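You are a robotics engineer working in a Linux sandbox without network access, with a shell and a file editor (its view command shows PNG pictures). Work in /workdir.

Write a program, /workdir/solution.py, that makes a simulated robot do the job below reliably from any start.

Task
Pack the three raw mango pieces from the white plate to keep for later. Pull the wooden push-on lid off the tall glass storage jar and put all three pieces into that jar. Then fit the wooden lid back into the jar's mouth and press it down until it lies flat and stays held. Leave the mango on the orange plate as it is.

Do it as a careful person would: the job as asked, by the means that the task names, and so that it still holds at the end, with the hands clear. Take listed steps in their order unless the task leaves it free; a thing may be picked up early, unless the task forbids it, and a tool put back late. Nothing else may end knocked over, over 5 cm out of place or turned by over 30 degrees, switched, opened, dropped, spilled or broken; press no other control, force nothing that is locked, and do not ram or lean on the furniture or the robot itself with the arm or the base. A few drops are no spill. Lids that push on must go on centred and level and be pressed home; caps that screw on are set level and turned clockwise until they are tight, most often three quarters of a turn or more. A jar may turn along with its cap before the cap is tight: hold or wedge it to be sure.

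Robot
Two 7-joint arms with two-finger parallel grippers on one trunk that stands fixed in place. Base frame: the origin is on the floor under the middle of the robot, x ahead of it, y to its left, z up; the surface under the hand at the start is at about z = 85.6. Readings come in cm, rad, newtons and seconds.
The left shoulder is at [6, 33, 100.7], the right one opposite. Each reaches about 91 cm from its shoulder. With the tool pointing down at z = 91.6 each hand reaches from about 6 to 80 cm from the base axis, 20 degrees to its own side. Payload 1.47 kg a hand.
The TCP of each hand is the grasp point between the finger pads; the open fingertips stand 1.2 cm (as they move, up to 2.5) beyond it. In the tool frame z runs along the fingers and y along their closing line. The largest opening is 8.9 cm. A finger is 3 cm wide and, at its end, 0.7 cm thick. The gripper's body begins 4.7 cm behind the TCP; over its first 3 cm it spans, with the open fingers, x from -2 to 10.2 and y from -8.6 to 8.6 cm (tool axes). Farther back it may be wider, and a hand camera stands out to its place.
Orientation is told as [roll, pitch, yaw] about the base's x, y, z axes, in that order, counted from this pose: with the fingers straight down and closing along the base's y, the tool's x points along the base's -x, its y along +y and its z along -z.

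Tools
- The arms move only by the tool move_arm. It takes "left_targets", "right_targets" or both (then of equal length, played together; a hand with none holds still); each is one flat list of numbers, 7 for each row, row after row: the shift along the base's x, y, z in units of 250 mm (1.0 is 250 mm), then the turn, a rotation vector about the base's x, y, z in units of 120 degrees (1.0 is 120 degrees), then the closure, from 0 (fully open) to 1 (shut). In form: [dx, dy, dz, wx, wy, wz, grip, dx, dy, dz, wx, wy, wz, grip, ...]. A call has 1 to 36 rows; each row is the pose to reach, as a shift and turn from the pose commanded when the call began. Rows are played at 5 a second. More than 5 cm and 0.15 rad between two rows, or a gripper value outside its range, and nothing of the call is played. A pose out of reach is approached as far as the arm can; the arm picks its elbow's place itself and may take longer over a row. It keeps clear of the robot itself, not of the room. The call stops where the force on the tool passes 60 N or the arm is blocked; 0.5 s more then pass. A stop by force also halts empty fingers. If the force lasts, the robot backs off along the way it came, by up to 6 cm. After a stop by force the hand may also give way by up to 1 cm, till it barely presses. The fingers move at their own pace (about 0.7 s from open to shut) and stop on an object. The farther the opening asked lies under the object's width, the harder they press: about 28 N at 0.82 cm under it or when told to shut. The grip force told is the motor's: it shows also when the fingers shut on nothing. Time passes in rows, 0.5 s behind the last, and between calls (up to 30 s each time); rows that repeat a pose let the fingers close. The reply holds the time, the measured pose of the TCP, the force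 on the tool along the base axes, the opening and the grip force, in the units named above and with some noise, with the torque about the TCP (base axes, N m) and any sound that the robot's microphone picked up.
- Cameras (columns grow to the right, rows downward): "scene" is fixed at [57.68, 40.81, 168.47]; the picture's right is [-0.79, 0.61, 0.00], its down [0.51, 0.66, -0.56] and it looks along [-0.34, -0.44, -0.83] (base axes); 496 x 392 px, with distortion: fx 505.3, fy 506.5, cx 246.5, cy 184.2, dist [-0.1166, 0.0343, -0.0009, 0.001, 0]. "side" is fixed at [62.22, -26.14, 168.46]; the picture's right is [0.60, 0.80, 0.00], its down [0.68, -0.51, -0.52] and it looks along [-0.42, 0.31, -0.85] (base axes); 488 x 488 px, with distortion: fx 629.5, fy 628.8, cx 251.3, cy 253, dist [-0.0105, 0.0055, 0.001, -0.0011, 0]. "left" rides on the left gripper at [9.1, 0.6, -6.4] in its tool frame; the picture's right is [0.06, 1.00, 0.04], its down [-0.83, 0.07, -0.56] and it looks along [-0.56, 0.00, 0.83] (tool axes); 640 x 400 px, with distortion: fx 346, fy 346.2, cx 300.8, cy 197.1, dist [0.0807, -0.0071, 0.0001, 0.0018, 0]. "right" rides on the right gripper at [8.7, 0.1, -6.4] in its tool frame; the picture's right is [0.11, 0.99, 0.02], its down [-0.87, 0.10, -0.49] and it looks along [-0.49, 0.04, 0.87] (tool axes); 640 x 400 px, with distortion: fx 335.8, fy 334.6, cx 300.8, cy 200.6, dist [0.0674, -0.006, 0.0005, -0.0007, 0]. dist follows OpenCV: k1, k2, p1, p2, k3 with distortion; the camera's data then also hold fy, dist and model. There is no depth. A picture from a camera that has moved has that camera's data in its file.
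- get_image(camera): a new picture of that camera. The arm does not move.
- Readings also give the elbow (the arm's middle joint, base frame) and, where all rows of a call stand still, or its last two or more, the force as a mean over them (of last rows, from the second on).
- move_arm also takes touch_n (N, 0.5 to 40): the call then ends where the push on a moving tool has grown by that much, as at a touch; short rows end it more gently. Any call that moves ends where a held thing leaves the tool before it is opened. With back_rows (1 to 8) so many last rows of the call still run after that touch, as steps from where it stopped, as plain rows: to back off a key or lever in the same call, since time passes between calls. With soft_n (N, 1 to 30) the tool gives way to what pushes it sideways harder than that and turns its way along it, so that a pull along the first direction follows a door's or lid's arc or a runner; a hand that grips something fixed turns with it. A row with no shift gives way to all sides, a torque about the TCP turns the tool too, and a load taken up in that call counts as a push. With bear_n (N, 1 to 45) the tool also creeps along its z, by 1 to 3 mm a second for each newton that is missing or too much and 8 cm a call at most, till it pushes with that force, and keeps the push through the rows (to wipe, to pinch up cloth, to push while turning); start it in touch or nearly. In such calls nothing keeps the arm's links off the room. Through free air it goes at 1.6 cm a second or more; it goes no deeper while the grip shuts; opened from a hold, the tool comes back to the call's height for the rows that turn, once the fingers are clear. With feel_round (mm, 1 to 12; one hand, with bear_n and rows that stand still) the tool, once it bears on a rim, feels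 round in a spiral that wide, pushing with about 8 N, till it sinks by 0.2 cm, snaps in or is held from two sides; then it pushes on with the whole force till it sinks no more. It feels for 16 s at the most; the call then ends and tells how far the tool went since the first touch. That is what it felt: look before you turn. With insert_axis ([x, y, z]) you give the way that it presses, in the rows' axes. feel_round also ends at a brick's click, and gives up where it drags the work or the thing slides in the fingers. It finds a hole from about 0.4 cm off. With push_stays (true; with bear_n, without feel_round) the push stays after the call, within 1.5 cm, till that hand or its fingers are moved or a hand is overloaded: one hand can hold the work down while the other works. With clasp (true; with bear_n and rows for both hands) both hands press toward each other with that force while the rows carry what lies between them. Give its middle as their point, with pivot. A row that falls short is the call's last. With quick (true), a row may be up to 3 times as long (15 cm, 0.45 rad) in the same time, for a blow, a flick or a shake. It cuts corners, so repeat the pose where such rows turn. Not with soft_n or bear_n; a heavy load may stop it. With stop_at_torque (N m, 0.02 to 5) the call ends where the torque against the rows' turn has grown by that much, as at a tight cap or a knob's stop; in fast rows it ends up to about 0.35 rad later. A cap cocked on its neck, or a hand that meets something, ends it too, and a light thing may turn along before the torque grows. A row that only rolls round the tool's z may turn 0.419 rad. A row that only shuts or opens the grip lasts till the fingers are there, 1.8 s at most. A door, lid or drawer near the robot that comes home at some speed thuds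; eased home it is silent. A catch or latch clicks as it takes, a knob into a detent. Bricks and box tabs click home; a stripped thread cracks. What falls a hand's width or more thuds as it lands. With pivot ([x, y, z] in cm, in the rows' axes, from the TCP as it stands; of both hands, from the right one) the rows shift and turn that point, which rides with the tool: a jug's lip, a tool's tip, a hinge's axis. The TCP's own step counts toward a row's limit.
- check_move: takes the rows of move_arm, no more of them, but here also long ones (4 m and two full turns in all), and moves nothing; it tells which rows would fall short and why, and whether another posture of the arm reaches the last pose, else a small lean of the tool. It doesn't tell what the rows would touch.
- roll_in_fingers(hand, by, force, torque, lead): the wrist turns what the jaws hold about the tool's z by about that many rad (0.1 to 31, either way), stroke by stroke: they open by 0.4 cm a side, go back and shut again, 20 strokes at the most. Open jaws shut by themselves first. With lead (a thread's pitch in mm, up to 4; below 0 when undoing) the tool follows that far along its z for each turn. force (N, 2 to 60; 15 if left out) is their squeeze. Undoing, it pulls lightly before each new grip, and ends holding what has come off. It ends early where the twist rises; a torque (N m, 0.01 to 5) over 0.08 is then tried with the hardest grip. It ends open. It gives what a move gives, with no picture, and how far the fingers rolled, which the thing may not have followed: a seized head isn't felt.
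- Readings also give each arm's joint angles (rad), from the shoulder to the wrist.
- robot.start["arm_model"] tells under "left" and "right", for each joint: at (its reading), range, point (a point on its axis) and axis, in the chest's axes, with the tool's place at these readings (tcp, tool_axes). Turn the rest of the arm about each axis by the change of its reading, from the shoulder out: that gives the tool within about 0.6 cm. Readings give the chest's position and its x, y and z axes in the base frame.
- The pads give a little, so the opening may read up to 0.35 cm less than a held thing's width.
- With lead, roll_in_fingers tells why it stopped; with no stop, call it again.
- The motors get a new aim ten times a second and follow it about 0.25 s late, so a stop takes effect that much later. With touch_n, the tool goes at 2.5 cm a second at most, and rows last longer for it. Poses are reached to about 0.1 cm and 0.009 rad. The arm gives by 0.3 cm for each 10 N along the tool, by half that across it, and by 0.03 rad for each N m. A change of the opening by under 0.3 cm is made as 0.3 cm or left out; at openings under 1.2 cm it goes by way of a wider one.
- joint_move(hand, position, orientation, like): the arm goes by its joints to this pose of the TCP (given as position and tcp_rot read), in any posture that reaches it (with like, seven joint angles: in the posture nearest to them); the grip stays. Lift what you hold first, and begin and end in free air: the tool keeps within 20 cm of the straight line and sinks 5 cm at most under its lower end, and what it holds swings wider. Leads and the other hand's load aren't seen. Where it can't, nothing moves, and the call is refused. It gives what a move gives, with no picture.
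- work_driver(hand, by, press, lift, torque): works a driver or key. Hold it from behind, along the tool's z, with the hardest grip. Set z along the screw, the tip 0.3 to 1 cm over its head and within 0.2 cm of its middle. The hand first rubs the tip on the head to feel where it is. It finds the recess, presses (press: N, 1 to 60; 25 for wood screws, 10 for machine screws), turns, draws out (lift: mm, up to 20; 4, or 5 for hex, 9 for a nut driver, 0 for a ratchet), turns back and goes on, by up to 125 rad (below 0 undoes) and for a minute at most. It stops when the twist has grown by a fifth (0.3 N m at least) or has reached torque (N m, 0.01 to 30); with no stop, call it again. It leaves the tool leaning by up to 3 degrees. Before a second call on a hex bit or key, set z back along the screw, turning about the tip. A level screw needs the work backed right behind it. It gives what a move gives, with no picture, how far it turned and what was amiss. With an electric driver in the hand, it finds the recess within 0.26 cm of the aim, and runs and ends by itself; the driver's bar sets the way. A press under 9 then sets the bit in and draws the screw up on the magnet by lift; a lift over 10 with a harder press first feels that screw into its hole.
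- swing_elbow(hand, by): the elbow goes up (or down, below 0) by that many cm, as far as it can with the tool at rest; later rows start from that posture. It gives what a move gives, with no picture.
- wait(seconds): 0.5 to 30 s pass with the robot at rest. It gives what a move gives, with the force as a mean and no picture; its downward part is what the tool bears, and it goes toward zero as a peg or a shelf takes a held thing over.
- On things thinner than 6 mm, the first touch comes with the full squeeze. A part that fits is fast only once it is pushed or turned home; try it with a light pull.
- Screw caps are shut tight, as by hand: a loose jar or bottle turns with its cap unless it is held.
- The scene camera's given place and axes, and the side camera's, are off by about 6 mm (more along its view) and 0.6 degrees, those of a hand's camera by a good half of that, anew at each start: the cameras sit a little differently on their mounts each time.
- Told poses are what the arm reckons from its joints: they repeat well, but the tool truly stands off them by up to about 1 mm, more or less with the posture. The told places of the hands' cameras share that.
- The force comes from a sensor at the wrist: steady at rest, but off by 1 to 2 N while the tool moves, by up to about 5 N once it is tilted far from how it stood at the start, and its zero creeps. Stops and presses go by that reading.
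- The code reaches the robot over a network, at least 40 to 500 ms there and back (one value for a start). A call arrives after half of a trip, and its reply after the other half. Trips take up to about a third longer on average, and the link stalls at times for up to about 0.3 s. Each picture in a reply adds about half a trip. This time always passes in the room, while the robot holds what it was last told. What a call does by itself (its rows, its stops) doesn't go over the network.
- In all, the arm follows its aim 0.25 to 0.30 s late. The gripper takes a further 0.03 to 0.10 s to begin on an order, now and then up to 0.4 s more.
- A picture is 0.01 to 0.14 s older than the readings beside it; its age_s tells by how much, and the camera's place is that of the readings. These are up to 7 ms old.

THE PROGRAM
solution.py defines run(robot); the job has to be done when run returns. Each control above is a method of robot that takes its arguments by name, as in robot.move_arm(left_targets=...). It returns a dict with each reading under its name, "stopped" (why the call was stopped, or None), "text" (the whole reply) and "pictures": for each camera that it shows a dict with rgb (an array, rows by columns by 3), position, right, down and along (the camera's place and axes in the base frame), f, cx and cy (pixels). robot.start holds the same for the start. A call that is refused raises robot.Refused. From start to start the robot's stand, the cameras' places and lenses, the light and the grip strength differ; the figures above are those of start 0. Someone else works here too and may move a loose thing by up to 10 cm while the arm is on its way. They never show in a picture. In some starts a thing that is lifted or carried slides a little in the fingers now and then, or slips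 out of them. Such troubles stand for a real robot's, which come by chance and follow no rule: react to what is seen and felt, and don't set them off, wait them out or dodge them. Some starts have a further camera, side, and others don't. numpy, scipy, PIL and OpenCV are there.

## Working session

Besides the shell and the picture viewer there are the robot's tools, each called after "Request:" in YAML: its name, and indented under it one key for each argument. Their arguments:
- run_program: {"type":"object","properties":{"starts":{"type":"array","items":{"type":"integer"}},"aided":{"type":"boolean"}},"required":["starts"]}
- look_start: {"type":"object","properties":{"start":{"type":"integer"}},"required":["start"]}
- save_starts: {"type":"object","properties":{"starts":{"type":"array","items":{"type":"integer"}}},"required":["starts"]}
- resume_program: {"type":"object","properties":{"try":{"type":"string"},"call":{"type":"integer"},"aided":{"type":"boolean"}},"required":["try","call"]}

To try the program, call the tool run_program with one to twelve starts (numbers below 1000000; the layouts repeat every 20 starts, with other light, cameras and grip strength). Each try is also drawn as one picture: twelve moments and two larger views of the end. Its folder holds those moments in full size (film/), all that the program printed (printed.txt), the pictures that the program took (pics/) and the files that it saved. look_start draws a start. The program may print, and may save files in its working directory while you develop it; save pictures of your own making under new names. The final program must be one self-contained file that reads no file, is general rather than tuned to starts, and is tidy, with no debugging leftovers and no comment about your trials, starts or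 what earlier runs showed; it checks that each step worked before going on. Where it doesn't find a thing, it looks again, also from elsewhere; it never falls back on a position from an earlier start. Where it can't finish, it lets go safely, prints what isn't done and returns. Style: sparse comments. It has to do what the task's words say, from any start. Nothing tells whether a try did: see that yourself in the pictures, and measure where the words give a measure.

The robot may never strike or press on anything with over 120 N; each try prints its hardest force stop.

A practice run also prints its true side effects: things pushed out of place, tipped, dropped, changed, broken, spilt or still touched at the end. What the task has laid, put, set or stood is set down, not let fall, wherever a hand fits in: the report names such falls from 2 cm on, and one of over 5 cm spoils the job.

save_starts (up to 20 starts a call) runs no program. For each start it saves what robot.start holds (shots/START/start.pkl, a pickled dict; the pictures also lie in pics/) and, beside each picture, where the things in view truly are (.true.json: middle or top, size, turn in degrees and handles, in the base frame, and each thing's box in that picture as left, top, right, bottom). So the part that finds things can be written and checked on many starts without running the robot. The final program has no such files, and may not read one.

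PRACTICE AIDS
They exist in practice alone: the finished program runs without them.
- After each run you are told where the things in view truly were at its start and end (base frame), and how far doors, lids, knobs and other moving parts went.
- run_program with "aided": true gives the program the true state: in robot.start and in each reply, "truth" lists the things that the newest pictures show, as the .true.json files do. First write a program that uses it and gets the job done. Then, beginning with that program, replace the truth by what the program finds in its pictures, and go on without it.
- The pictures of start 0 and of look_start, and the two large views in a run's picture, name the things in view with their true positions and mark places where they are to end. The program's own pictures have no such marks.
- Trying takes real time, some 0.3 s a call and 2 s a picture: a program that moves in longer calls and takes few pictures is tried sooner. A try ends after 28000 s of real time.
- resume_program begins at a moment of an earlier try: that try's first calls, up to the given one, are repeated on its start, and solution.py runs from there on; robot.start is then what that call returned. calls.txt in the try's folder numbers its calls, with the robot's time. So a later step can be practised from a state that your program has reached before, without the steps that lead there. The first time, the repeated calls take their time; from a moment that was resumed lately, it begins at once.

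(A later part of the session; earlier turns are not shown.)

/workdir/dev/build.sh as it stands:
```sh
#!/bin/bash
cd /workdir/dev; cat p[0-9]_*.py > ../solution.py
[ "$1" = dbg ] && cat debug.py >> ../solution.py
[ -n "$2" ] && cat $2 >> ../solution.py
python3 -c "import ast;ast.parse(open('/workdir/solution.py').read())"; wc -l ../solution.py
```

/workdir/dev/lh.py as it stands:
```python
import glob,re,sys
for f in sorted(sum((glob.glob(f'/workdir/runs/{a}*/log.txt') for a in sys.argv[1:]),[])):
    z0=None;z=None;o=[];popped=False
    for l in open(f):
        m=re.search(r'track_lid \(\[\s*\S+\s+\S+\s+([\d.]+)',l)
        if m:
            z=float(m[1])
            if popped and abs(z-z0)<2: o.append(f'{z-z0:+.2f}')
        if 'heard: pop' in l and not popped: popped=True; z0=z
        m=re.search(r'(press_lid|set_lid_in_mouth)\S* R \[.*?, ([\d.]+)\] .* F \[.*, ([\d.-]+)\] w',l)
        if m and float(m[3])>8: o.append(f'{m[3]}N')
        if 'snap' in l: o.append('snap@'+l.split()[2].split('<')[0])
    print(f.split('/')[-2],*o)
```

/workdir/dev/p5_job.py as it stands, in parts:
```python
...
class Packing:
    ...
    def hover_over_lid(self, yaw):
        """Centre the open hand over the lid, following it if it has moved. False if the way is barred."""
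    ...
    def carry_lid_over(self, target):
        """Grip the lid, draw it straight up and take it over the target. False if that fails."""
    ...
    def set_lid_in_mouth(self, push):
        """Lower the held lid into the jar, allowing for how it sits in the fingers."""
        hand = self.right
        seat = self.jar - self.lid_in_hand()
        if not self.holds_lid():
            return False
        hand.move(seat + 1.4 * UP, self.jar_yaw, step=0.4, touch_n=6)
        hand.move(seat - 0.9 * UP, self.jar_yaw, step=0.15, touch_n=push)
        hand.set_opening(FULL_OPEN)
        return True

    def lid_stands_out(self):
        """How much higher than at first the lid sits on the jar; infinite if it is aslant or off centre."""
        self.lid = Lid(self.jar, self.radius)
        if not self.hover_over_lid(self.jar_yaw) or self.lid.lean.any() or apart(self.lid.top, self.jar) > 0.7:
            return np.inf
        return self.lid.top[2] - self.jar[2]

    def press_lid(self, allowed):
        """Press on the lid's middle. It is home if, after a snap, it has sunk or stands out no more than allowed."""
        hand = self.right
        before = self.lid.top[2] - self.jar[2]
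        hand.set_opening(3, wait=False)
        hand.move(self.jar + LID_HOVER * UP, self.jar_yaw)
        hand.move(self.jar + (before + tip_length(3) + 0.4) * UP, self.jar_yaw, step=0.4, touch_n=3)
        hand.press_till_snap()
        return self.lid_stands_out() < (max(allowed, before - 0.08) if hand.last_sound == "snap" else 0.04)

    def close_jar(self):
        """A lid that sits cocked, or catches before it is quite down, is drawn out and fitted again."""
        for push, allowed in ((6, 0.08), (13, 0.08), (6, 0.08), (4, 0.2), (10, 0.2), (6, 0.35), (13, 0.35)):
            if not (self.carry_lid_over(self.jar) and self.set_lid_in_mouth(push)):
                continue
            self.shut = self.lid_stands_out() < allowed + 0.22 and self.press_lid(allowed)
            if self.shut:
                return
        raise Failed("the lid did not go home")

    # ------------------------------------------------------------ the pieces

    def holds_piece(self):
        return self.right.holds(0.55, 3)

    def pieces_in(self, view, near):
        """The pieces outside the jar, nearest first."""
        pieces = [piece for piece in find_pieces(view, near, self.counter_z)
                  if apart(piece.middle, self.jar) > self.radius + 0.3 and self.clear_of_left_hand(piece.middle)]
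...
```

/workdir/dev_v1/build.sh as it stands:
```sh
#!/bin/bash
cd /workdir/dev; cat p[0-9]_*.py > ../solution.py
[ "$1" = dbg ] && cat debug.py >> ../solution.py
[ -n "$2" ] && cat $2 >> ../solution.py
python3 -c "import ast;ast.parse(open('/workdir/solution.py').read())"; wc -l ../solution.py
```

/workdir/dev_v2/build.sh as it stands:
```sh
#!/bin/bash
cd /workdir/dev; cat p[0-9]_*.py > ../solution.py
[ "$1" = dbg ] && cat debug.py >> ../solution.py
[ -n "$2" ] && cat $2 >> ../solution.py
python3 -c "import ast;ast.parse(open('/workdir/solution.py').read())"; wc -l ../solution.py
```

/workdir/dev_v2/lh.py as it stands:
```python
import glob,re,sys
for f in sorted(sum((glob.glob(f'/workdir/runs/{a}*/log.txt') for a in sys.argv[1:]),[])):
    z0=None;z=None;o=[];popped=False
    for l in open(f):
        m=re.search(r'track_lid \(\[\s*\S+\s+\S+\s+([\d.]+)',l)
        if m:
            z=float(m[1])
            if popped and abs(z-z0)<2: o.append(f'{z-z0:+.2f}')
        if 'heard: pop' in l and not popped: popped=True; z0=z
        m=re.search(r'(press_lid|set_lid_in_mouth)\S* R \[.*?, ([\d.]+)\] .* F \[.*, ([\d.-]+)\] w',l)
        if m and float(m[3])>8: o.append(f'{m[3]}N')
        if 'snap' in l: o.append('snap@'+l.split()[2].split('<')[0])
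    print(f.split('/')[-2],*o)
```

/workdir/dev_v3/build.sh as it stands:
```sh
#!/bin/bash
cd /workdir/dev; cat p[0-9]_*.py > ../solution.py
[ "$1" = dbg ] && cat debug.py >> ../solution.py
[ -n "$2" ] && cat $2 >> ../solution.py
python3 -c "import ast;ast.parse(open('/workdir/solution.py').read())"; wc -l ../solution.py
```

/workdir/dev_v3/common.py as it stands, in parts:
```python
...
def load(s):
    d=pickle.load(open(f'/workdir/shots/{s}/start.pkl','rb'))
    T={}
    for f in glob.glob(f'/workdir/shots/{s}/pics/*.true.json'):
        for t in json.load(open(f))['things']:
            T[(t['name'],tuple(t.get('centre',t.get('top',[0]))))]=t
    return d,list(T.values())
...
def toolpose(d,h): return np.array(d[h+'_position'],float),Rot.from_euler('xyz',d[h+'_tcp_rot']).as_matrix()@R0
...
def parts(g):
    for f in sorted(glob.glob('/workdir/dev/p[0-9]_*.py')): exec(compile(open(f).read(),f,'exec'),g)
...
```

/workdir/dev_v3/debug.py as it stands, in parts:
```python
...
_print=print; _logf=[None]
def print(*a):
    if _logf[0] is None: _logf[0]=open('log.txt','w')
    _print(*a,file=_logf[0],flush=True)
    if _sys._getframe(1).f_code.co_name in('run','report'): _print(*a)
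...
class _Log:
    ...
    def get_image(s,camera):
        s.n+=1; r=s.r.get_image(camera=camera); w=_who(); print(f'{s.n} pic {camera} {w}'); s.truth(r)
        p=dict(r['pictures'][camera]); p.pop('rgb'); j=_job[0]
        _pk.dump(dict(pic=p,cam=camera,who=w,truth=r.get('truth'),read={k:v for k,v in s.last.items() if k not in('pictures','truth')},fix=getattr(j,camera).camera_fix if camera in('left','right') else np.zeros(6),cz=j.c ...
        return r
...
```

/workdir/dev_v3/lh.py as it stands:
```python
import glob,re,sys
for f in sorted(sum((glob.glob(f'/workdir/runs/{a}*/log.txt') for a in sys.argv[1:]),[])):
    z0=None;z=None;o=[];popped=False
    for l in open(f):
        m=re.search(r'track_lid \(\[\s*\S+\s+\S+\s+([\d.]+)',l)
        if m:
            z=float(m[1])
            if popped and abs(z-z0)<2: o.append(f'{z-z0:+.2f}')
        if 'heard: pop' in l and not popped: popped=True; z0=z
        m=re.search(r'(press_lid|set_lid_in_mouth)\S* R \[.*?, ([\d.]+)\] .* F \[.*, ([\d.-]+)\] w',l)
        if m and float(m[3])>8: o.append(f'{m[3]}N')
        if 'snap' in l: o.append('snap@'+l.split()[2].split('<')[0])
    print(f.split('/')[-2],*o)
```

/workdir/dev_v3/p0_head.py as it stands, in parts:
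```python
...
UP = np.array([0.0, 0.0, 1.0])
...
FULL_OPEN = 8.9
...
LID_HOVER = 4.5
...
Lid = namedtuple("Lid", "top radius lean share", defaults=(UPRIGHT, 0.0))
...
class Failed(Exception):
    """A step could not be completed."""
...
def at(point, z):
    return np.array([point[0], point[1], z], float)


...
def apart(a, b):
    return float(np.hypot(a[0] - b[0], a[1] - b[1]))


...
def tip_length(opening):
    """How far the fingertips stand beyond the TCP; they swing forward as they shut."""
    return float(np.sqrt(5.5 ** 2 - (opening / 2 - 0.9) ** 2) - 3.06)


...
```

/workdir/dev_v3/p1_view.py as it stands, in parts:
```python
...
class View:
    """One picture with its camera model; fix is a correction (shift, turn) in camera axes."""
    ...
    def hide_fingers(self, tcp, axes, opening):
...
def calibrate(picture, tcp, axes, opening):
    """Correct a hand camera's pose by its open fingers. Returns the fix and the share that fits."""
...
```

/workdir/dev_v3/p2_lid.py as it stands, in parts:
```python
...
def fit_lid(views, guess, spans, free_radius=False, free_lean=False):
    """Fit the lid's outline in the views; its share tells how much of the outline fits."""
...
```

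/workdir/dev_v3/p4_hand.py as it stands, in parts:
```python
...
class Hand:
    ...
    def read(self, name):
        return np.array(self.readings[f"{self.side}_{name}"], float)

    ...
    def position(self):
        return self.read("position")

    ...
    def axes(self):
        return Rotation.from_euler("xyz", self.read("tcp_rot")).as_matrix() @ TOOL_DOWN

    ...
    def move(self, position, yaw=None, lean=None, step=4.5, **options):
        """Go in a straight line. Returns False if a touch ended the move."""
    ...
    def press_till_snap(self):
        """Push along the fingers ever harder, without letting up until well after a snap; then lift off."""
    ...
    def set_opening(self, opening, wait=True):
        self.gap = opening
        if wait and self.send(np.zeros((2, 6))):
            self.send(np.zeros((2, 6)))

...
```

```bash
cd /workdir/dev; cat > t10.py <<'EOF'
from common import *
parts(globals())
R='../runs/045_start31409/pics/'
d,T=load(31409); p0=d['pictures']['right']; tcp0,ax0=toolpose(d,'right')
fix,sh=calibrate(p0,tcp0,ax0,d['right_width']); print(fix,sh); v0=View(p0)
def get(n,w):
    p=json.load(open(R+n+'_right.json')); p['rgb']=cv2.imread(R+n+'_right.png')[:,:,::-1].copy()
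    v=View(p); M=v.axes@v0.axes.T; tcp=v.position+M@(tcp0-v0.position); v=View(p,fix); v.hide_fingers(tcp,M@ax0,w); return v,tcp
if __name__=='__main__':
  for n,w in(('030',8.88),('035',8.32),('156',8.32),('162',8.88),('174',8.88)):
    v,tcp=get(n,w)
    gs=[tcp+h*UP for h in(.4,-.8)] if w<8.5 else [np.array([38,8.2,98.5])]
    for g in gs:
        l=fit_lid([v],Lid(g,4.24),(16,8,4,3)); print(n,'tcp',tcp,'lid',l.top,l.top-tcp,round(l.share,2))
EOF
python3 t10.py
cat > lc.py <<'EOF'
import glob,re,sys,pickle,numpy as np
np.set_printoptions(precision=2,suppress=True)
for f in sorted(sum((glob.glob(f'/workdir/runs/{a}*/log.txt') for a in sys.argv[1:]),[])):
    p=None;p0=None;o=[];tcp=None
    for l in open(f):
        m=re.search(r' R \[(.*?)\]',l)
        if m: tcp=np.array(eval(m[1]))
        m=re.search(r'track_lid \(\[(.*?)\]',l)
        if m:
            p=np.array(m[1].split(),float)
            if p0 is not None and abs(p[2]-p0[2])<2: o.append(str((p-p0)[:2]))
        m=re.search(r'lid_in_hand \[(.*?)\]',l)
        if m and p0 is None and p is not None: p0=p; o.append('ref'+str((tcp+np.array(m[1].split(),float)-p0)[:2]))
        if 'heard: pop' in l: o.append('pop@'+l.split()[2][:4])
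    print(f.split('/')[-2],*o)
EOF
python3 lc.py 032 033 036 037 | sed 's/  */ /g'
```

```text
[-0.4   0.29  0.2  -0.   -0.    0.  ] 0.9893617021276596
030 tcp [ 37.96   8.51 103.07] lid [37.84  8.27 98.5 ] [-0.12 -0.24 -4.57] 0.97
035 tcp [37.83  8.32 98.37] lid [37.84  8.3  98.6 ] [ 0.01 -0.02  0.23] 0.99
035 tcp [37.83  8.32 98.37] lid [37.84  8.3  98.6 ] [ 0.01 -0.02  0.23] 0.96
156 tcp [ 37.8    8.38 101.65] lid [ 37.82   8.26 102.22] [ 0.03 -0.12  0.57] 0.99
156 tcp [ 37.8    8.38 101.65] lid [ 37.82   8.26 102.22] [ 0.03 -0.12  0.57] 0.99
162 tcp [ 37.83   8.24 102.95] lid [37.74  8.52 98.64] [-0.09  0.27 -4.31] 0.91
174 tcp [ 37.84   8.35 102.99] lid [37.86  8.79 98.46] [ 0.02  0.45 -4.53] 0.91
032_start100 pop@grip ref[-0.03 0.05] [-0.03 0.05] [0.02 0.02]
032_start101 ref[ 0.03 -0.06] pop@carr [-0.11 0.02] [-0.03 0.09]
032_start102 pop@grip ref[0.03 0.03] [0.02 0.04] [0.07 0.06]
032_start103 ref[-0.02 -0.09] pop@carr [-0.02 0. ] [-0.07 0.06]
032_start104 pop@grip ref[-0.03 -0.01] [-0.04 -0.01] [-0.02 0. ]
032_start105 pop@grip ref[ 0.02 -0.08] [-0.02 -0.04] [-0.06 0.19]
032_start106 pop@grip ref[-0.01 0.03] [-0.04 0.08] [-0.1 0.12]
032_start107 ref[-0.02 0.02] pop@carr [-0.06 0.09] [-0.09 0.15]
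032_start108 ref[0.05 0.02] pop@carr [0. 0.05] [-0.03 0.1 ]
032_start109 pop@grip ref[ 0.02 -0.03] [ 0.02 -0.05] [-0.16 0.19]
033_start50 pop@grip ref[0.02 0.02] [0.06 0.06] [0.06 0.09]
033_start51 pop@grip ref[-0.02 0.09] [0. 0.07] [-0.04 0.08]
033_start52 ref[-0.01 0.01] pop@carr [0. 0.07] [-0.06 0.11]
033_start53 ref[-0.04 0.02] pop@carr [-0.01 -0.01] [-0.05 0.01]
033_start57 pop@grip ref[-0.01 -0.09] [ 0. -0.01] [ 0.04 -0.03]
033_start58 pop@grip ref[0.02 0.03] [0. 0.06] [0.03 0.06]
036_start39 ref[0.01 0.01] pop@carr [-0.03 0.12] [-0.03 0.12] [-0.03 0.17] pop@grip [-0.02 0.08] [0. 0.18]
036_start53 ref[-0.02 0.03] pop@carr [0.01 0.01] [0.14 0.19] [0.13 0.19] pop@grip [0.1 0.15] [0.11 0.19]
036_start58 pop@grip ref[0.02 0.02] [0.04 0.02] [0. 0.06] [0. 0.07] pop@grip [0.06 0.06] [0. 0.13]
037_start110 pop@grip ref[0.01 0.02] [-0.01 0. ] [0.01 0.05]
037_start111 pop@grip ref[0.04 0.08] [0.02 0.03] [0.01 0.06]
037_start112 ref[-0.01 0.01] pop@carr [-0.02 -0.1 ] [-0.05 0.08]
037_start113 pop@grip ref[ 0.04 -0.01] [-0.01 0. ] [-0.05 -0.05]
037_start114 pop@grip ref[-0.01 0.01] [-0.06 0.11] [-0.1 0.17]
037_start115 pop@grip ref[0.03 0.02] [-0.04 0. ] [-0.07 0.04]
037_start116 pop@grip ref[0.02 0.01] [0. 0.04] [-0.09 0.04]
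037_start117 ref[0.01 0.07] pop@carr [0.01 0.06] [-0.06 0.05]
037_start118 pop@grip ref[0. 0.09] [-0.02 0.09] [0. 0.06]
037_start119 pop@grip ref[-0.02 0.04] [-0.11 0.04] [-0.13 0.03]
```

```bash
cd /workdir/dev; cat > x_probe.py <<'EOF'

def run(robot):
    def show(tag,r):
        t=robot.get_image(camera='right')['truth']
        _print(tag,r['right_position'],r['right_contact_force'],r['right_width'],r.get('heard') or '',[(t['name'][:3],t['centre'],t['tilt']) for t in t if t['name'] in('lid','glass storage jar')])
    show('start',robot.start)
    h=Hand(robot,'right',dict(robot.start)); h.gap=0
    p=h.position
    for d in [(0,.15),(0,.3),(0,0),(0,-.2),(0,-.4),(0,-.6),(0,-.2),(.2,-.2),(.4,-.2),(-.2,-.2),(-.4,-.2),(0,-.2),(0,.2)]:
        h.move(p+[*d,0]); show(d,h.readings)
    raise RuntimeError('probe only')
EOF
./build.sh dbg x_probe.py
```

```text
1227 ../solution.py
```

Request:
resume_program:
  try: "045_start31409"
  call: 127
  aided: true

```text
start 31409: the program crashed; ended at 269 s after 27 calls; force stops 0; side effects: store jar is still touched; store jar/cap is still touched; picture: runs/048_start31409/film.png
truly, at the start (base frame, cm): glass storage jar middle [38.0, 8.2, 91.2], turned -92.0 degrees; raw mango piece middle [37.4, -10.8, 86.8], turned -103.0 degrees; raw mango piece middle [38.8, -18.4, 86.7], turned -103.0 degrees; raw mango piece middle [32.2, -15.8, 86.7], turned -103.0 degrees; lid middle [38.0, 8.2, 97.2], turned -92.0 degrees; pickle jar lid middle [59.2, -20.5, 95.0], turned -34.0 degrees; side plate middle [36.5, -14.8, 86.5], turned -103.0 degrees; raw mango piece middle [52.3, 20.0, 87.3], turned 95.0 degrees; raw mango piece middle [53.6, 18.0, 87.3], turned 111.0 degrees; raw mango piece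 middle [51.5, 18.9, 86.5], turned -70.0 degrees; raw mango piece middle [54.5, 16.0, 87.1], turned -151.0 degrees; raw mango piece middle [53.1, 16.4, 86.5], turned -120.0 degrees; raw mango piece middle [51.3, 20.8, 86.6], turned 115.0 degrees; raw mango piece middle [52.6, 19.4, 86.4], turned -66.0 degrees; raw mango piece middle [53.4, 21.6, 87.1], turned -15.0 degrees; raw mango piece middle [52.6, 20.8, 86.4], turned 180.0 degrees
truly, at the end (base frame, cm): glass storage jar middle [37.9, 8.2, 91.2], turned -92.0 degrees; raw mango piece middle [38.2, 8.5, 86.7], turned -74.0 degrees; raw mango piece middle [36.3, 5.6, 86.4], turned -28.0 degrees; raw mango piece middle [35.6, 7.3, 86.5], turned -133.0 degrees; lid middle [37.9, 8.5, 97.6], turned -92.0 degrees; raw mango piece middle [51.5, 18.9, 86.5], turned -70.0 degrees; raw mango piece middle [53.1, 16.4, 86.5], turned -120.0 degrees; raw mango piece middle [54.5, 16.0, 87.1], turned -151.0 degrees; raw mango piece middle [53.6, 18.0, 87.3], turned 111.0 degrees; raw mango piece middle [51.3, 20.8, 86.6], turned 115.0 degrees; salt dish middle [55.6, 6.2, 86.3], turned -64.0 degrees; raw mango piece middle [52.3, 20.0, 87.3], turned 95.0 degrees; raw mango piece middle [52.6, 19.4, 86.4], turned -66.0 degrees; raw mango piece middle [55.1, 15.2, 86.3], turned 9.0 degrees; raw mango piece middle [53.8, 18.3, 86.4], turned -123.0 degrees; raw mango piece middle [55.8, 14.0, 86.6], turned -7.0 degrees
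start [37.75, 8.58, 98.34] [-0.3, 0.0, 0.3] 8.32  [('gla', [37.9, 8.2, 91.2], 0), ('lid', [37.8, 8.3, 97.6], 0)]
(0, 0.15) [37.77, 8.66, 98.33] [-0.2, 0.0, -0.3] 8.32  [('gla', [37.9, 8.2, 91.2], 0), ('lid', [37.9, 8.4, 97.6], 0)]
(0, 0.3) [37.8, 8.74, 98.37] [0.8, -2.1, 0.4] 8.32  [('gla', [37.9, 8.2, 91.2], 0), ('lid', [37.9, 8.5, 97.6], 0)]
(0, 0) [37.79, 8.59, 98.35] [-0.5, 0.2, -0.1] 8.32  [('gla', [37.9, 8.2, 91.2], 0), ('lid', [37.9, 8.3, 97.6], 0)]
(0, -0.2) [37.75, 8.37, 98.34] [-0.2, 0.3, -0.6] 8.32  [('gla', [37.9, 8.2, 91.2], 0), ('lid', [37.8, 8.2, 97.6], 0)]
(0, -0.4) [37.76, 8.13, 98.33] [0.0, 0.4, -0.3] 8.32  [('gla', [37.9, 8.2, 91.2], 0), ('lid', [37.8, 7.9, 97.6], 0)]
(0, -0.6) [37.75, 8.04, 98.35] [0.4, 3.2, -0.5] 8.32  [('gla', [37.9, 8.1, 91.2], 0), ('lid', [37.8, 7.8, 97.6], 0)]
(0, -0.2) [37.77, 8.38, 98.35] [-0.3, 0.0, -0.5] 8.32  [('gla', [37.9, 8.2, 91.2], 0), ('lid', [37.9, 8.1, 97.6], 0)]
(0.2, -0.2) [37.98, 8.27, 98.36] [-0.2, 0.2, -0.2] 8.32  [('gla', [37.9, 8.2, 91.2], 0), ('lid', [38.1, 8.0, 97.6], 0)]
(0.4, -0.2) [38.09, 8.35, 98.37] [-1.5, 0.9, 0.5] 8.32  [('gla', [37.9, 8.2, 91.2], 0), ('lid', [38.2, 8.1, 97.6], 0)]
(-0.2, -0.2) [37.58, 8.3, 98.35] [-0.2, 0.1, -0.4] 8.32  [('gla', [37.9, 8.2, 91.2], 0), ('lid', [37.7, 8.1, 97.6], 0)]
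(-0.4, -0.2) [37.47, 8.29, 98.36] [2.7, 0.6, -0.3] 8.32  [('gla', [37.8, 8.2, 91.2], 0), ('lid', [37.6, 8.1, 97.6], 0)]
(0, -0.2) [37.77, 8.34, 98.35] [-0.6, 0.0, -0.1] 8.32  [('gla', [37.9, 8.2, 91.2], 0), ('lid', [37.8, 8.1, 97.6], 0)]
(0, 0.2) [37.78, 8.74, 98.34] [-0.8, -1.4, 0.8] 8.32  [('gla', [37.9, 8.2, 91.2], 0), ('lid', [37.9, 8.5, 97.6], 0)]
Traceback (most recent call last):
  File "solution.py", line 1227, in run
    raise RuntimeError('probe only')
RuntimeError: probe only
```

```bash
cd /workdir/dev; ./build.sh
```

```text
1157 ../solution.py
```

```bash
cd /workdir/dev; python3 - <<'EOF'
s=open('p5_job.py').read()
a=s.index("        hand.move(seat - 0.9 * UP"); b=s.index("    # ------------------------------------------------------------ the pieces")
s=s[:a]+'''        hand.move(seat - 0.9 * UP, self.jar_yaw, step=0.15, touch_n=push)
        # The hand gives way at a touch, upward and aside.
        hand.move(at(seat, hand.position[2] - 0.2), self.jar_yaw, step=0.08)
        hand.set_opening(FULL_OPEN)
        return True

    def lid_stands_out(self, off_centre):
        """How much higher than at first the lid sits on the jar; infinite if it is aslant or farther off centre."""
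        self.lid = Lid(self.jar, self.radius)
        if not self.hover_over_lid(self.jar_yaw) or self.lid.lean.any() or apart(self.lid.top, self.jar) > off_centre:
            return np.inf
        return self.lid.top[2] - self.jar[2]

    def press_lid(self, allowed):
        """Press on the lid's middle. It is home if, after a snap, it has sunk or stands out no more than allowed."""
        hand = self.right
        before = self.lid.top[2] - self.jar[2]
        hand.set_opening(3, wait=False)
        hand.move(self.jar + LID_HOVER * UP, self.jar_yaw)
        hand.move(self.jar + (before + tip_length(3) + 0.4) * UP, self.jar_yaw, step=0.4, touch_n=3)
        hand.press_till_snap()
        after = self.lid_stands_out(0.7)
        if np.isfinite(after):
            # The jar may creep under the push.
            self.jar = at(self.lid.top, self.jar[2])
        return after < (max(allowed, before - 0.08) if hand.last_sound == "snap" else 0.04)

    def close_jar(self):
        """A lid that sits cocked or off centre, or catches before it is down, is drawn out and fitted again."""
        for push, allowed in ((6, 0.08), (13, 0.08), (6, 0.08), (4, 0.2), (10, 0.2), (6, 0.35), (13, 0.35)):
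            if not (self.carry_lid_over(self.jar) and self.set_lid_in_mouth(push)):
                continue
            self.shut = self.lid_stands_out(allowed + 0.1) < allowed + 0.22 and self.press_lid(allowed)
            if self.shut:
                return
        raise Failed("the lid did not go home")

'''+s[b:]
open('p5_job.py','w').write(s)
EOF
./build.sh dbg
```

```text
1222 ../solution.py
```

Request:
run_program:
  starts: [31409,311,101,555]
  aided: true

```text
start 31409: the program ran to its end; ended at 279 s after 142 calls; force stops 0; side effects: none; picture: runs/049_start31409/film.png
truly, at the start (base frame, cm): glass storage jar middle [38.0, 8.2, 91.2], turned -92.0 degrees; raw mango piece middle [37.4, -10.8, 86.8], turned -103.0 degrees; raw mango piece middle [38.8, -18.4, 86.7], turned -103.0 degrees; raw mango piece middle [32.2, -15.8, 86.7], turned -103.0 degrees; lid middle [38.0, 8.2, 97.2], turned -92.0 degrees; pickle jar lid middle [59.2, -20.5, 95.0], turned -34.0 degrees; side plate middle [36.5, -14.8, 86.5], turned -103.0 degrees; raw mango piece middle [52.3, 20.0, 87.3], turned 95.0 degrees; raw mango piece middle [53.6, 18.0, 87.3], turned 111.0 degrees; raw mango piece middle [51.5, 18.9, 86.5], turned -70.0 degrees; raw mango piece middle [54.5, 16.0, 87.1], turned -151.0 degrees; raw mango piece middle [53.1, 16.4, 86.5], turned -120.0 degrees; raw mango piece middle [51.3, 20.8, 86.6], turned 115.0 degrees; raw mango piece middle [52.6, 19.4, 86.4], turned -66.0 degrees; raw mango piece middle [53.4, 21.6, 87.1], turned -15.0 degrees; raw mango piece middle [52.6, 20.8, 86.4], turned 180.0 degrees
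truly, at the end (base frame, cm): glass storage jar middle [38.0, 8.4, 91.2], turned -92.0 degrees; raw mango piece middle [38.5, 8.0, 86.7], turned -46.0 degrees; raw mango piece middle [36.0, 10.8, 86.5], turned 29.0 degrees; raw mango piece middle [36.5, 9.1, 86.6], turned -78.0 degrees; lid middle [38.0, 8.4, 97.2], turned -93.0 degrees; side plate middle [36.5, -14.8, 86.5], turned -103.0 degrees; raw mango piece middle [52.3, 20.0, 87.3], turned 95.0 degrees; raw mango piece middle [51.3, 20.8, 86.6], turned 115.0 degrees; raw mango piece middle [51.5, 18.9, 86.5], turned -70.0 degrees; raw mango piece middle [51.5, 22.9, 86.4], turned 65.0 degrees; raw mango piece middle [53.6, 18.0, 87.3], turned 111.0 degrees; raw mango piece middle [52.6, 19.4, 86.4], turned -66.0 degrees; raw mango piece middle [52.6, 20.8, 86.4], turned 180.0 degrees; raw mango piece middle [53.4, 21.6, 87.1], turned -15.0 degrees; raw mango piece middle [53.1, 16.4, 86.5], turned -120.0 degrees; raw mango piece middle [52.9, 22.7, 86.4], turned 127.0 degrees
The mango is packed and the lid is home.

start 311: the program ran to its end; ended at 245 s after 138 calls; force stops 0; side effects: none; picture: runs/049_start311/film.png
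truly, at the start (base frame, cm): glass storage jar middle [35.0, 11.7, 91.2], turned -69.0 degrees; raw mango piece middle [33.7, -8.8, 86.8], turned -76.0 degrees; raw mango piece middle [38.3, -15.0, 86.7], turned -76.0 degrees; raw mango piece middle [31.3, -15.6, 86.7], turned -76.0 degrees; lid middle [35.0, 11.7, 97.2], turned -69.0 degrees; raw mango piece middle [50.3, 22.5, 87.3], turned 92.0 degrees; raw mango piece middle [49.3, 23.5, 86.6], turned 112.0 degrees; raw mango piece middle [49.5, 21.5, 86.6], turned -73.0 degrees; raw mango piece middle [51.5, 20.5, 87.3], turned 108.0 degrees; raw mango piece middle [49.7, 25.5, 86.5], turned 62.0 degrees; raw mango piece middle [51.5, 24.1, 87.1], turned -18.0 degrees; raw mango piece middle [50.6, 21.9, 86.4], turned -69.0 degrees; raw mango piece middle [50.7, 23.3, 86.5], turned 177.0 degrees; raw mango piece middle [50.9, 18.9, 86.5], turned -123.0 degrees; raw mango piece middle [52.3, 18.5, 87.2], turned -153.0 degrees; raw mango piece middle [52.9, 24.5, 87.6], turned -110.0 degrees
truly, at the end (base frame, cm): glass storage jar middle [34.9, 11.6, 91.2], turned -70.0 degrees; raw mango piece middle [34.5, 13.2, 86.7], turned -160.0 degrees; raw mango piece middle [36.7, 8.9, 86.5], turned 32.0 degrees; raw mango piece middle [37.0, 10.5, 86.6], turned -176.0 degrees; lid middle [34.9, 11.6, 97.2], turned -72.0 degrees; side plate middle [34.7, -12.7, 86.5], turned -76.0 degrees; raw mango piece middle [50.3, 22.5, 87.3], turned 92.0 degrees; raw mango piece middle [49.3, 23.5, 86.6], turned 112.0 degrees; raw mango piece middle [49.5, 21.5, 86.6], turned -73.0 degrees; raw mango piece middle [49.7, 25.5, 86.5], turned 62.0 degrees; raw mango piece middle [51.5, 20.5, 87.3], turned 108.0 degrees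; raw mango piece middle [50.6, 21.9, 86.4], turned -69.0 degrees; raw mango piece middle [50.7, 23.3, 86.5], turned 177.0 degrees; raw mango piece middle [51.5, 24.1, 87.1], turned -18.0 degrees; raw mango piece middle [50.9, 18.9, 86.5], turned -123.0 degrees; raw mango piece middle [51.0, 25.3, 86.5], turned 124.0 degrees
The mango is packed and the lid is home.

start 101: the program ran to its end; ended at 275 s after 144 calls; force stops 0; side effects: none; picture: runs/049_start101/film.png
truly, at the start (base frame, cm): glass storage jar middle [58.2, 4.7, 91.1], turned -93.0 degrees; raw mango piece middle [55.2, -17.2, 86.7], turned -77.0 degrees; raw mango piece middle [59.7, -23.4, 86.6], turned -77.0 degrees; raw mango piece middle [52.6, -23.9, 86.6], turned -77.0 degrees; lid middle [58.2, 4.7, 97.1], turned -93.0 degrees; side plate middle [56.1, -21.1, 86.4], turned -77.0 degrees
truly, at the end (base frame, cm): glass storage jar middle [58.1, 4.7, 91.1], turned -92.0 degrees; raw mango piece middle [58.5, 4.6, 86.6], turned -56.0 degrees; raw mango piece middle [55.2, 3.9, 86.3], turned -75.0 degrees; raw mango piece middle [55.9, 4.7, 86.5], turned -52.0 degrees; lid middle [58.1, 4.7, 97.1], turned -99.0 degrees; side plate middle [56.1, -21.1, 86.4], turned -77.0 degrees; raw mango piece middle [73.2, 16.1, 87.2], turned 92.0 degrees; raw mango piece middle [72.3, 17.1, 86.5], turned 112.0 degrees; raw mango piece middle [72.4, 15.1, 86.5], turned -73.0 degrees; pickle jar lid middle [77.8, -22.8, 95.0], turned -141.0 degrees; raw mango piece middle [72.6, 19.1, 86.4], turned 62.0 degrees; raw mango piece middle [74.4, 14.1, 87.2], turned 108.0 degrees; raw mango piece middle [73.5, 15.5, 86.3], turned -69.0 degrees; raw mango piece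 middle [73.8, 12.5, 86.4], turned -123.0 degrees; raw mango piece middle [73.6, 16.9, 86.4], turned 177.0 degrees; raw mango piece middle [74.4, 17.7, 87.0], turned -18.0 degrees
truly, parts that move: kitchen scale tare button slides from 0 (shut) to 2 (open) mm: -0 at the start, -0 to -0 on the way, -0 at the end
The mango is packed and the lid is home.

start 555: the program ran to its end; ended at 314 s after 148 calls; force stops 0; side effects: none; picture: runs/049_start555/film.png
truly, at the start (base frame, cm): glass storage jar middle [69.9, 6.4, 92.3], turned -79.0 degrees; raw mango piece middle [66.8, -12.3, 88.0], turned -79.0 degrees; raw mango piece middle [71.1, -18.7, 87.8], turned -79.0 degrees; raw mango piece middle [64.0, -19.0, 87.8], turned -79.0 degrees
truly, at the end (base frame, cm): glass storage jar middle [69.9, 6.5, 92.3], turned -78.0 degrees; raw mango piece middle [72.1, 4.7, 87.8], turned -94.0 degrees; raw mango piece middle [67.8, 8.4, 87.7], turned -36.0 degrees; raw mango piece middle [70.9, 6.0, 87.7], turned -115.0 degrees; lid middle [69.9, 6.5, 98.3], turned -77.0 degrees; side plate middle [67.6, -16.3, 87.6], turned -79.0 degrees; raw mango piece middle [85.3, 17.2, 88.5], turned 90.0 degrees; raw mango piece middle [84.4, 18.2, 87.7], turned 109.0 degrees; raw mango piece middle [84.4, 16.2, 87.7], turned -76.0 degrees; raw mango piece middle [84.8, 20.2, 87.6], turned 59.0 degrees; raw mango piece middle [86.4, 15.1, 88.4], turned 106.0 degrees; raw mango piece middle [85.5, 16.6, 87.5], turned -72.0 degrees; raw mango piece middle [85.8, 13.6, 87.7], turned -126.0 degrees; raw mango piece middle [85.7, 18.0, 87.6], turned 174.0 degrees; raw mango piece middle [87.1, 13.1, 88.3], turned -156.0 degrees; raw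 mango piece middle [86.1, 19.9, 87.6], turned 122.0 degrees
The mango is packed and the lid is home.
```

```bash
cd /workdir/dev; ./build.sh; n=$(ls ../runs | tail -1 | cut -c1-3); python3 lc.py $n | sed 's/  */ /g'; python3 lh.py $n; for d in ../runs/$n*; do grep -h " set_lid_in_mouth<" $d/log.txt | cut -c1-130 | sed 's/set_lid[a-z_<]*//; s/  */ /g; s/ g[0-9].*//'; done
```

```text
1163 ../solution.py
049_start101 ref[ 0.02 -0.09] pop@carr [-0.02 -0.04] [-0.07 -0.01]
049_start311 pop@grip ref[-0.01 -0.01] [-0.03 0.01] [-0.03 0.05]
049_start31409 pop@grip ref[0.05 0. ] [0.01 0.04] [0.1 0.2]
049_start555 pop@grip ref[ 0.01 -0.03] [-0.01 -0.02] [-0.03 0.01]
049_start101 +0.10 17.4N snap@press_lid 25.9N +0.02
049_start311 +0.25 19.0N snap@press_lid 26.8N +0.13
049_start31409 +0.15 19.3N snap@press_lid 25.5N -0.01
049_start555 +0.14 18.2N snap@press_lid 24.9N +0.02
126 240.6 R [58.14, 4.62, 99.35] [ 0 0 115] F [-0.1, 0.0, 0.3] w 8.32 20.5
127 244.0 R [58.14, 4.69, 98.26] [ -1 0 115] F [0.0, 1.0, 1.0] w 8.32 20.5
128 245.6 R [58.2, 4.68, 98.26] [ 0 0 115] F [-1.1, 2.3, 2.9] w 8.32 20.4
129 247.4 R [58.19, 4.68, 98.26] [ 0 0 115] F [-0.2, 0.3, 0.3] w 8.88 0.0
120 214.6 R [34.72, 11.57, 99.24] [ 0 0 97] F [0.1, -0.4, -0.4] w 8.32 24.5
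121 217.3 R [34.75, 11.64, 98.4] [ 0 0 97] F [0.4, -0.2, 0.3] w 8.32 24.5
122 218.5 R [34.76, 11.63, 98.4] [ 0 0 97] F [-0.1, -0.6, 3.5] w 8.32 25.1
123 220.2 R [34.76, 11.62, 98.41] [ 0 0 97] F [0.2, -0.4, -0.1] w 8.88 0.1
124 242.6 R [37.8, 8.31, 99.33] [ 0 0 99] F [0.0, 0.1, -0.4] w 8.32 27.4
125 245.6 R [37.86, 8.34, 98.36] [ 0 0 99] F [-0.8, 0.2, 0.1] w 8.32 27.4
126 247.0 R [37.86, 8.37, 98.35] [ 0 0 99] F [-0.9, -0.4, 4.6] w 8.32 28.1
127 248.9 R [37.85, 8.36, 98.36] [ 0 0 99] F [-0.3, 0.0, -0.3] w 8.88 0.0
130 271.4 R [60.0, -0.85, 100.75] [ 0 0 115] F [0.4, -0.2, -0.7] w 8.36 24.9
131 274.9 R [59.98, -0.78, 99.53] [ 0 0 115] F [0.2, -0.5, 0.7] w 8.36 24.5
132 276.4 R [60.01, -0.78, 99.53] [ 0 0 115] F [-1.8, -0.2, 3.7] w 8.36 25.2
133 279.0 R [59.98, -0.8, 99.55] [ 0 0 115] F [0.4, -0.3, -0.3] w 8.88 0.1
```

```bash
cd /workdir; wc -l solution.py; md5sum solution.py; cat dev/build.sh; python3 -c "import ast;ast.parse(open('solution.py').read());print('ok')"
```

```text
1163 solution.py
bd11a90c703ab1820abe65dde9027ef1  solution.py
#!/bin/bash
cd /workdir/dev; cat p[0-9]_*.py > ../solution.py
[ "$1" = dbg ] && cat debug.py >> ../solution.py
[ -n "$2" ] && cat $2 >> ../solution.py
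python3 -c "import ast;ast.parse(open('/workdir/solution.py').read())"; wc -l ../solution.py
ok
```

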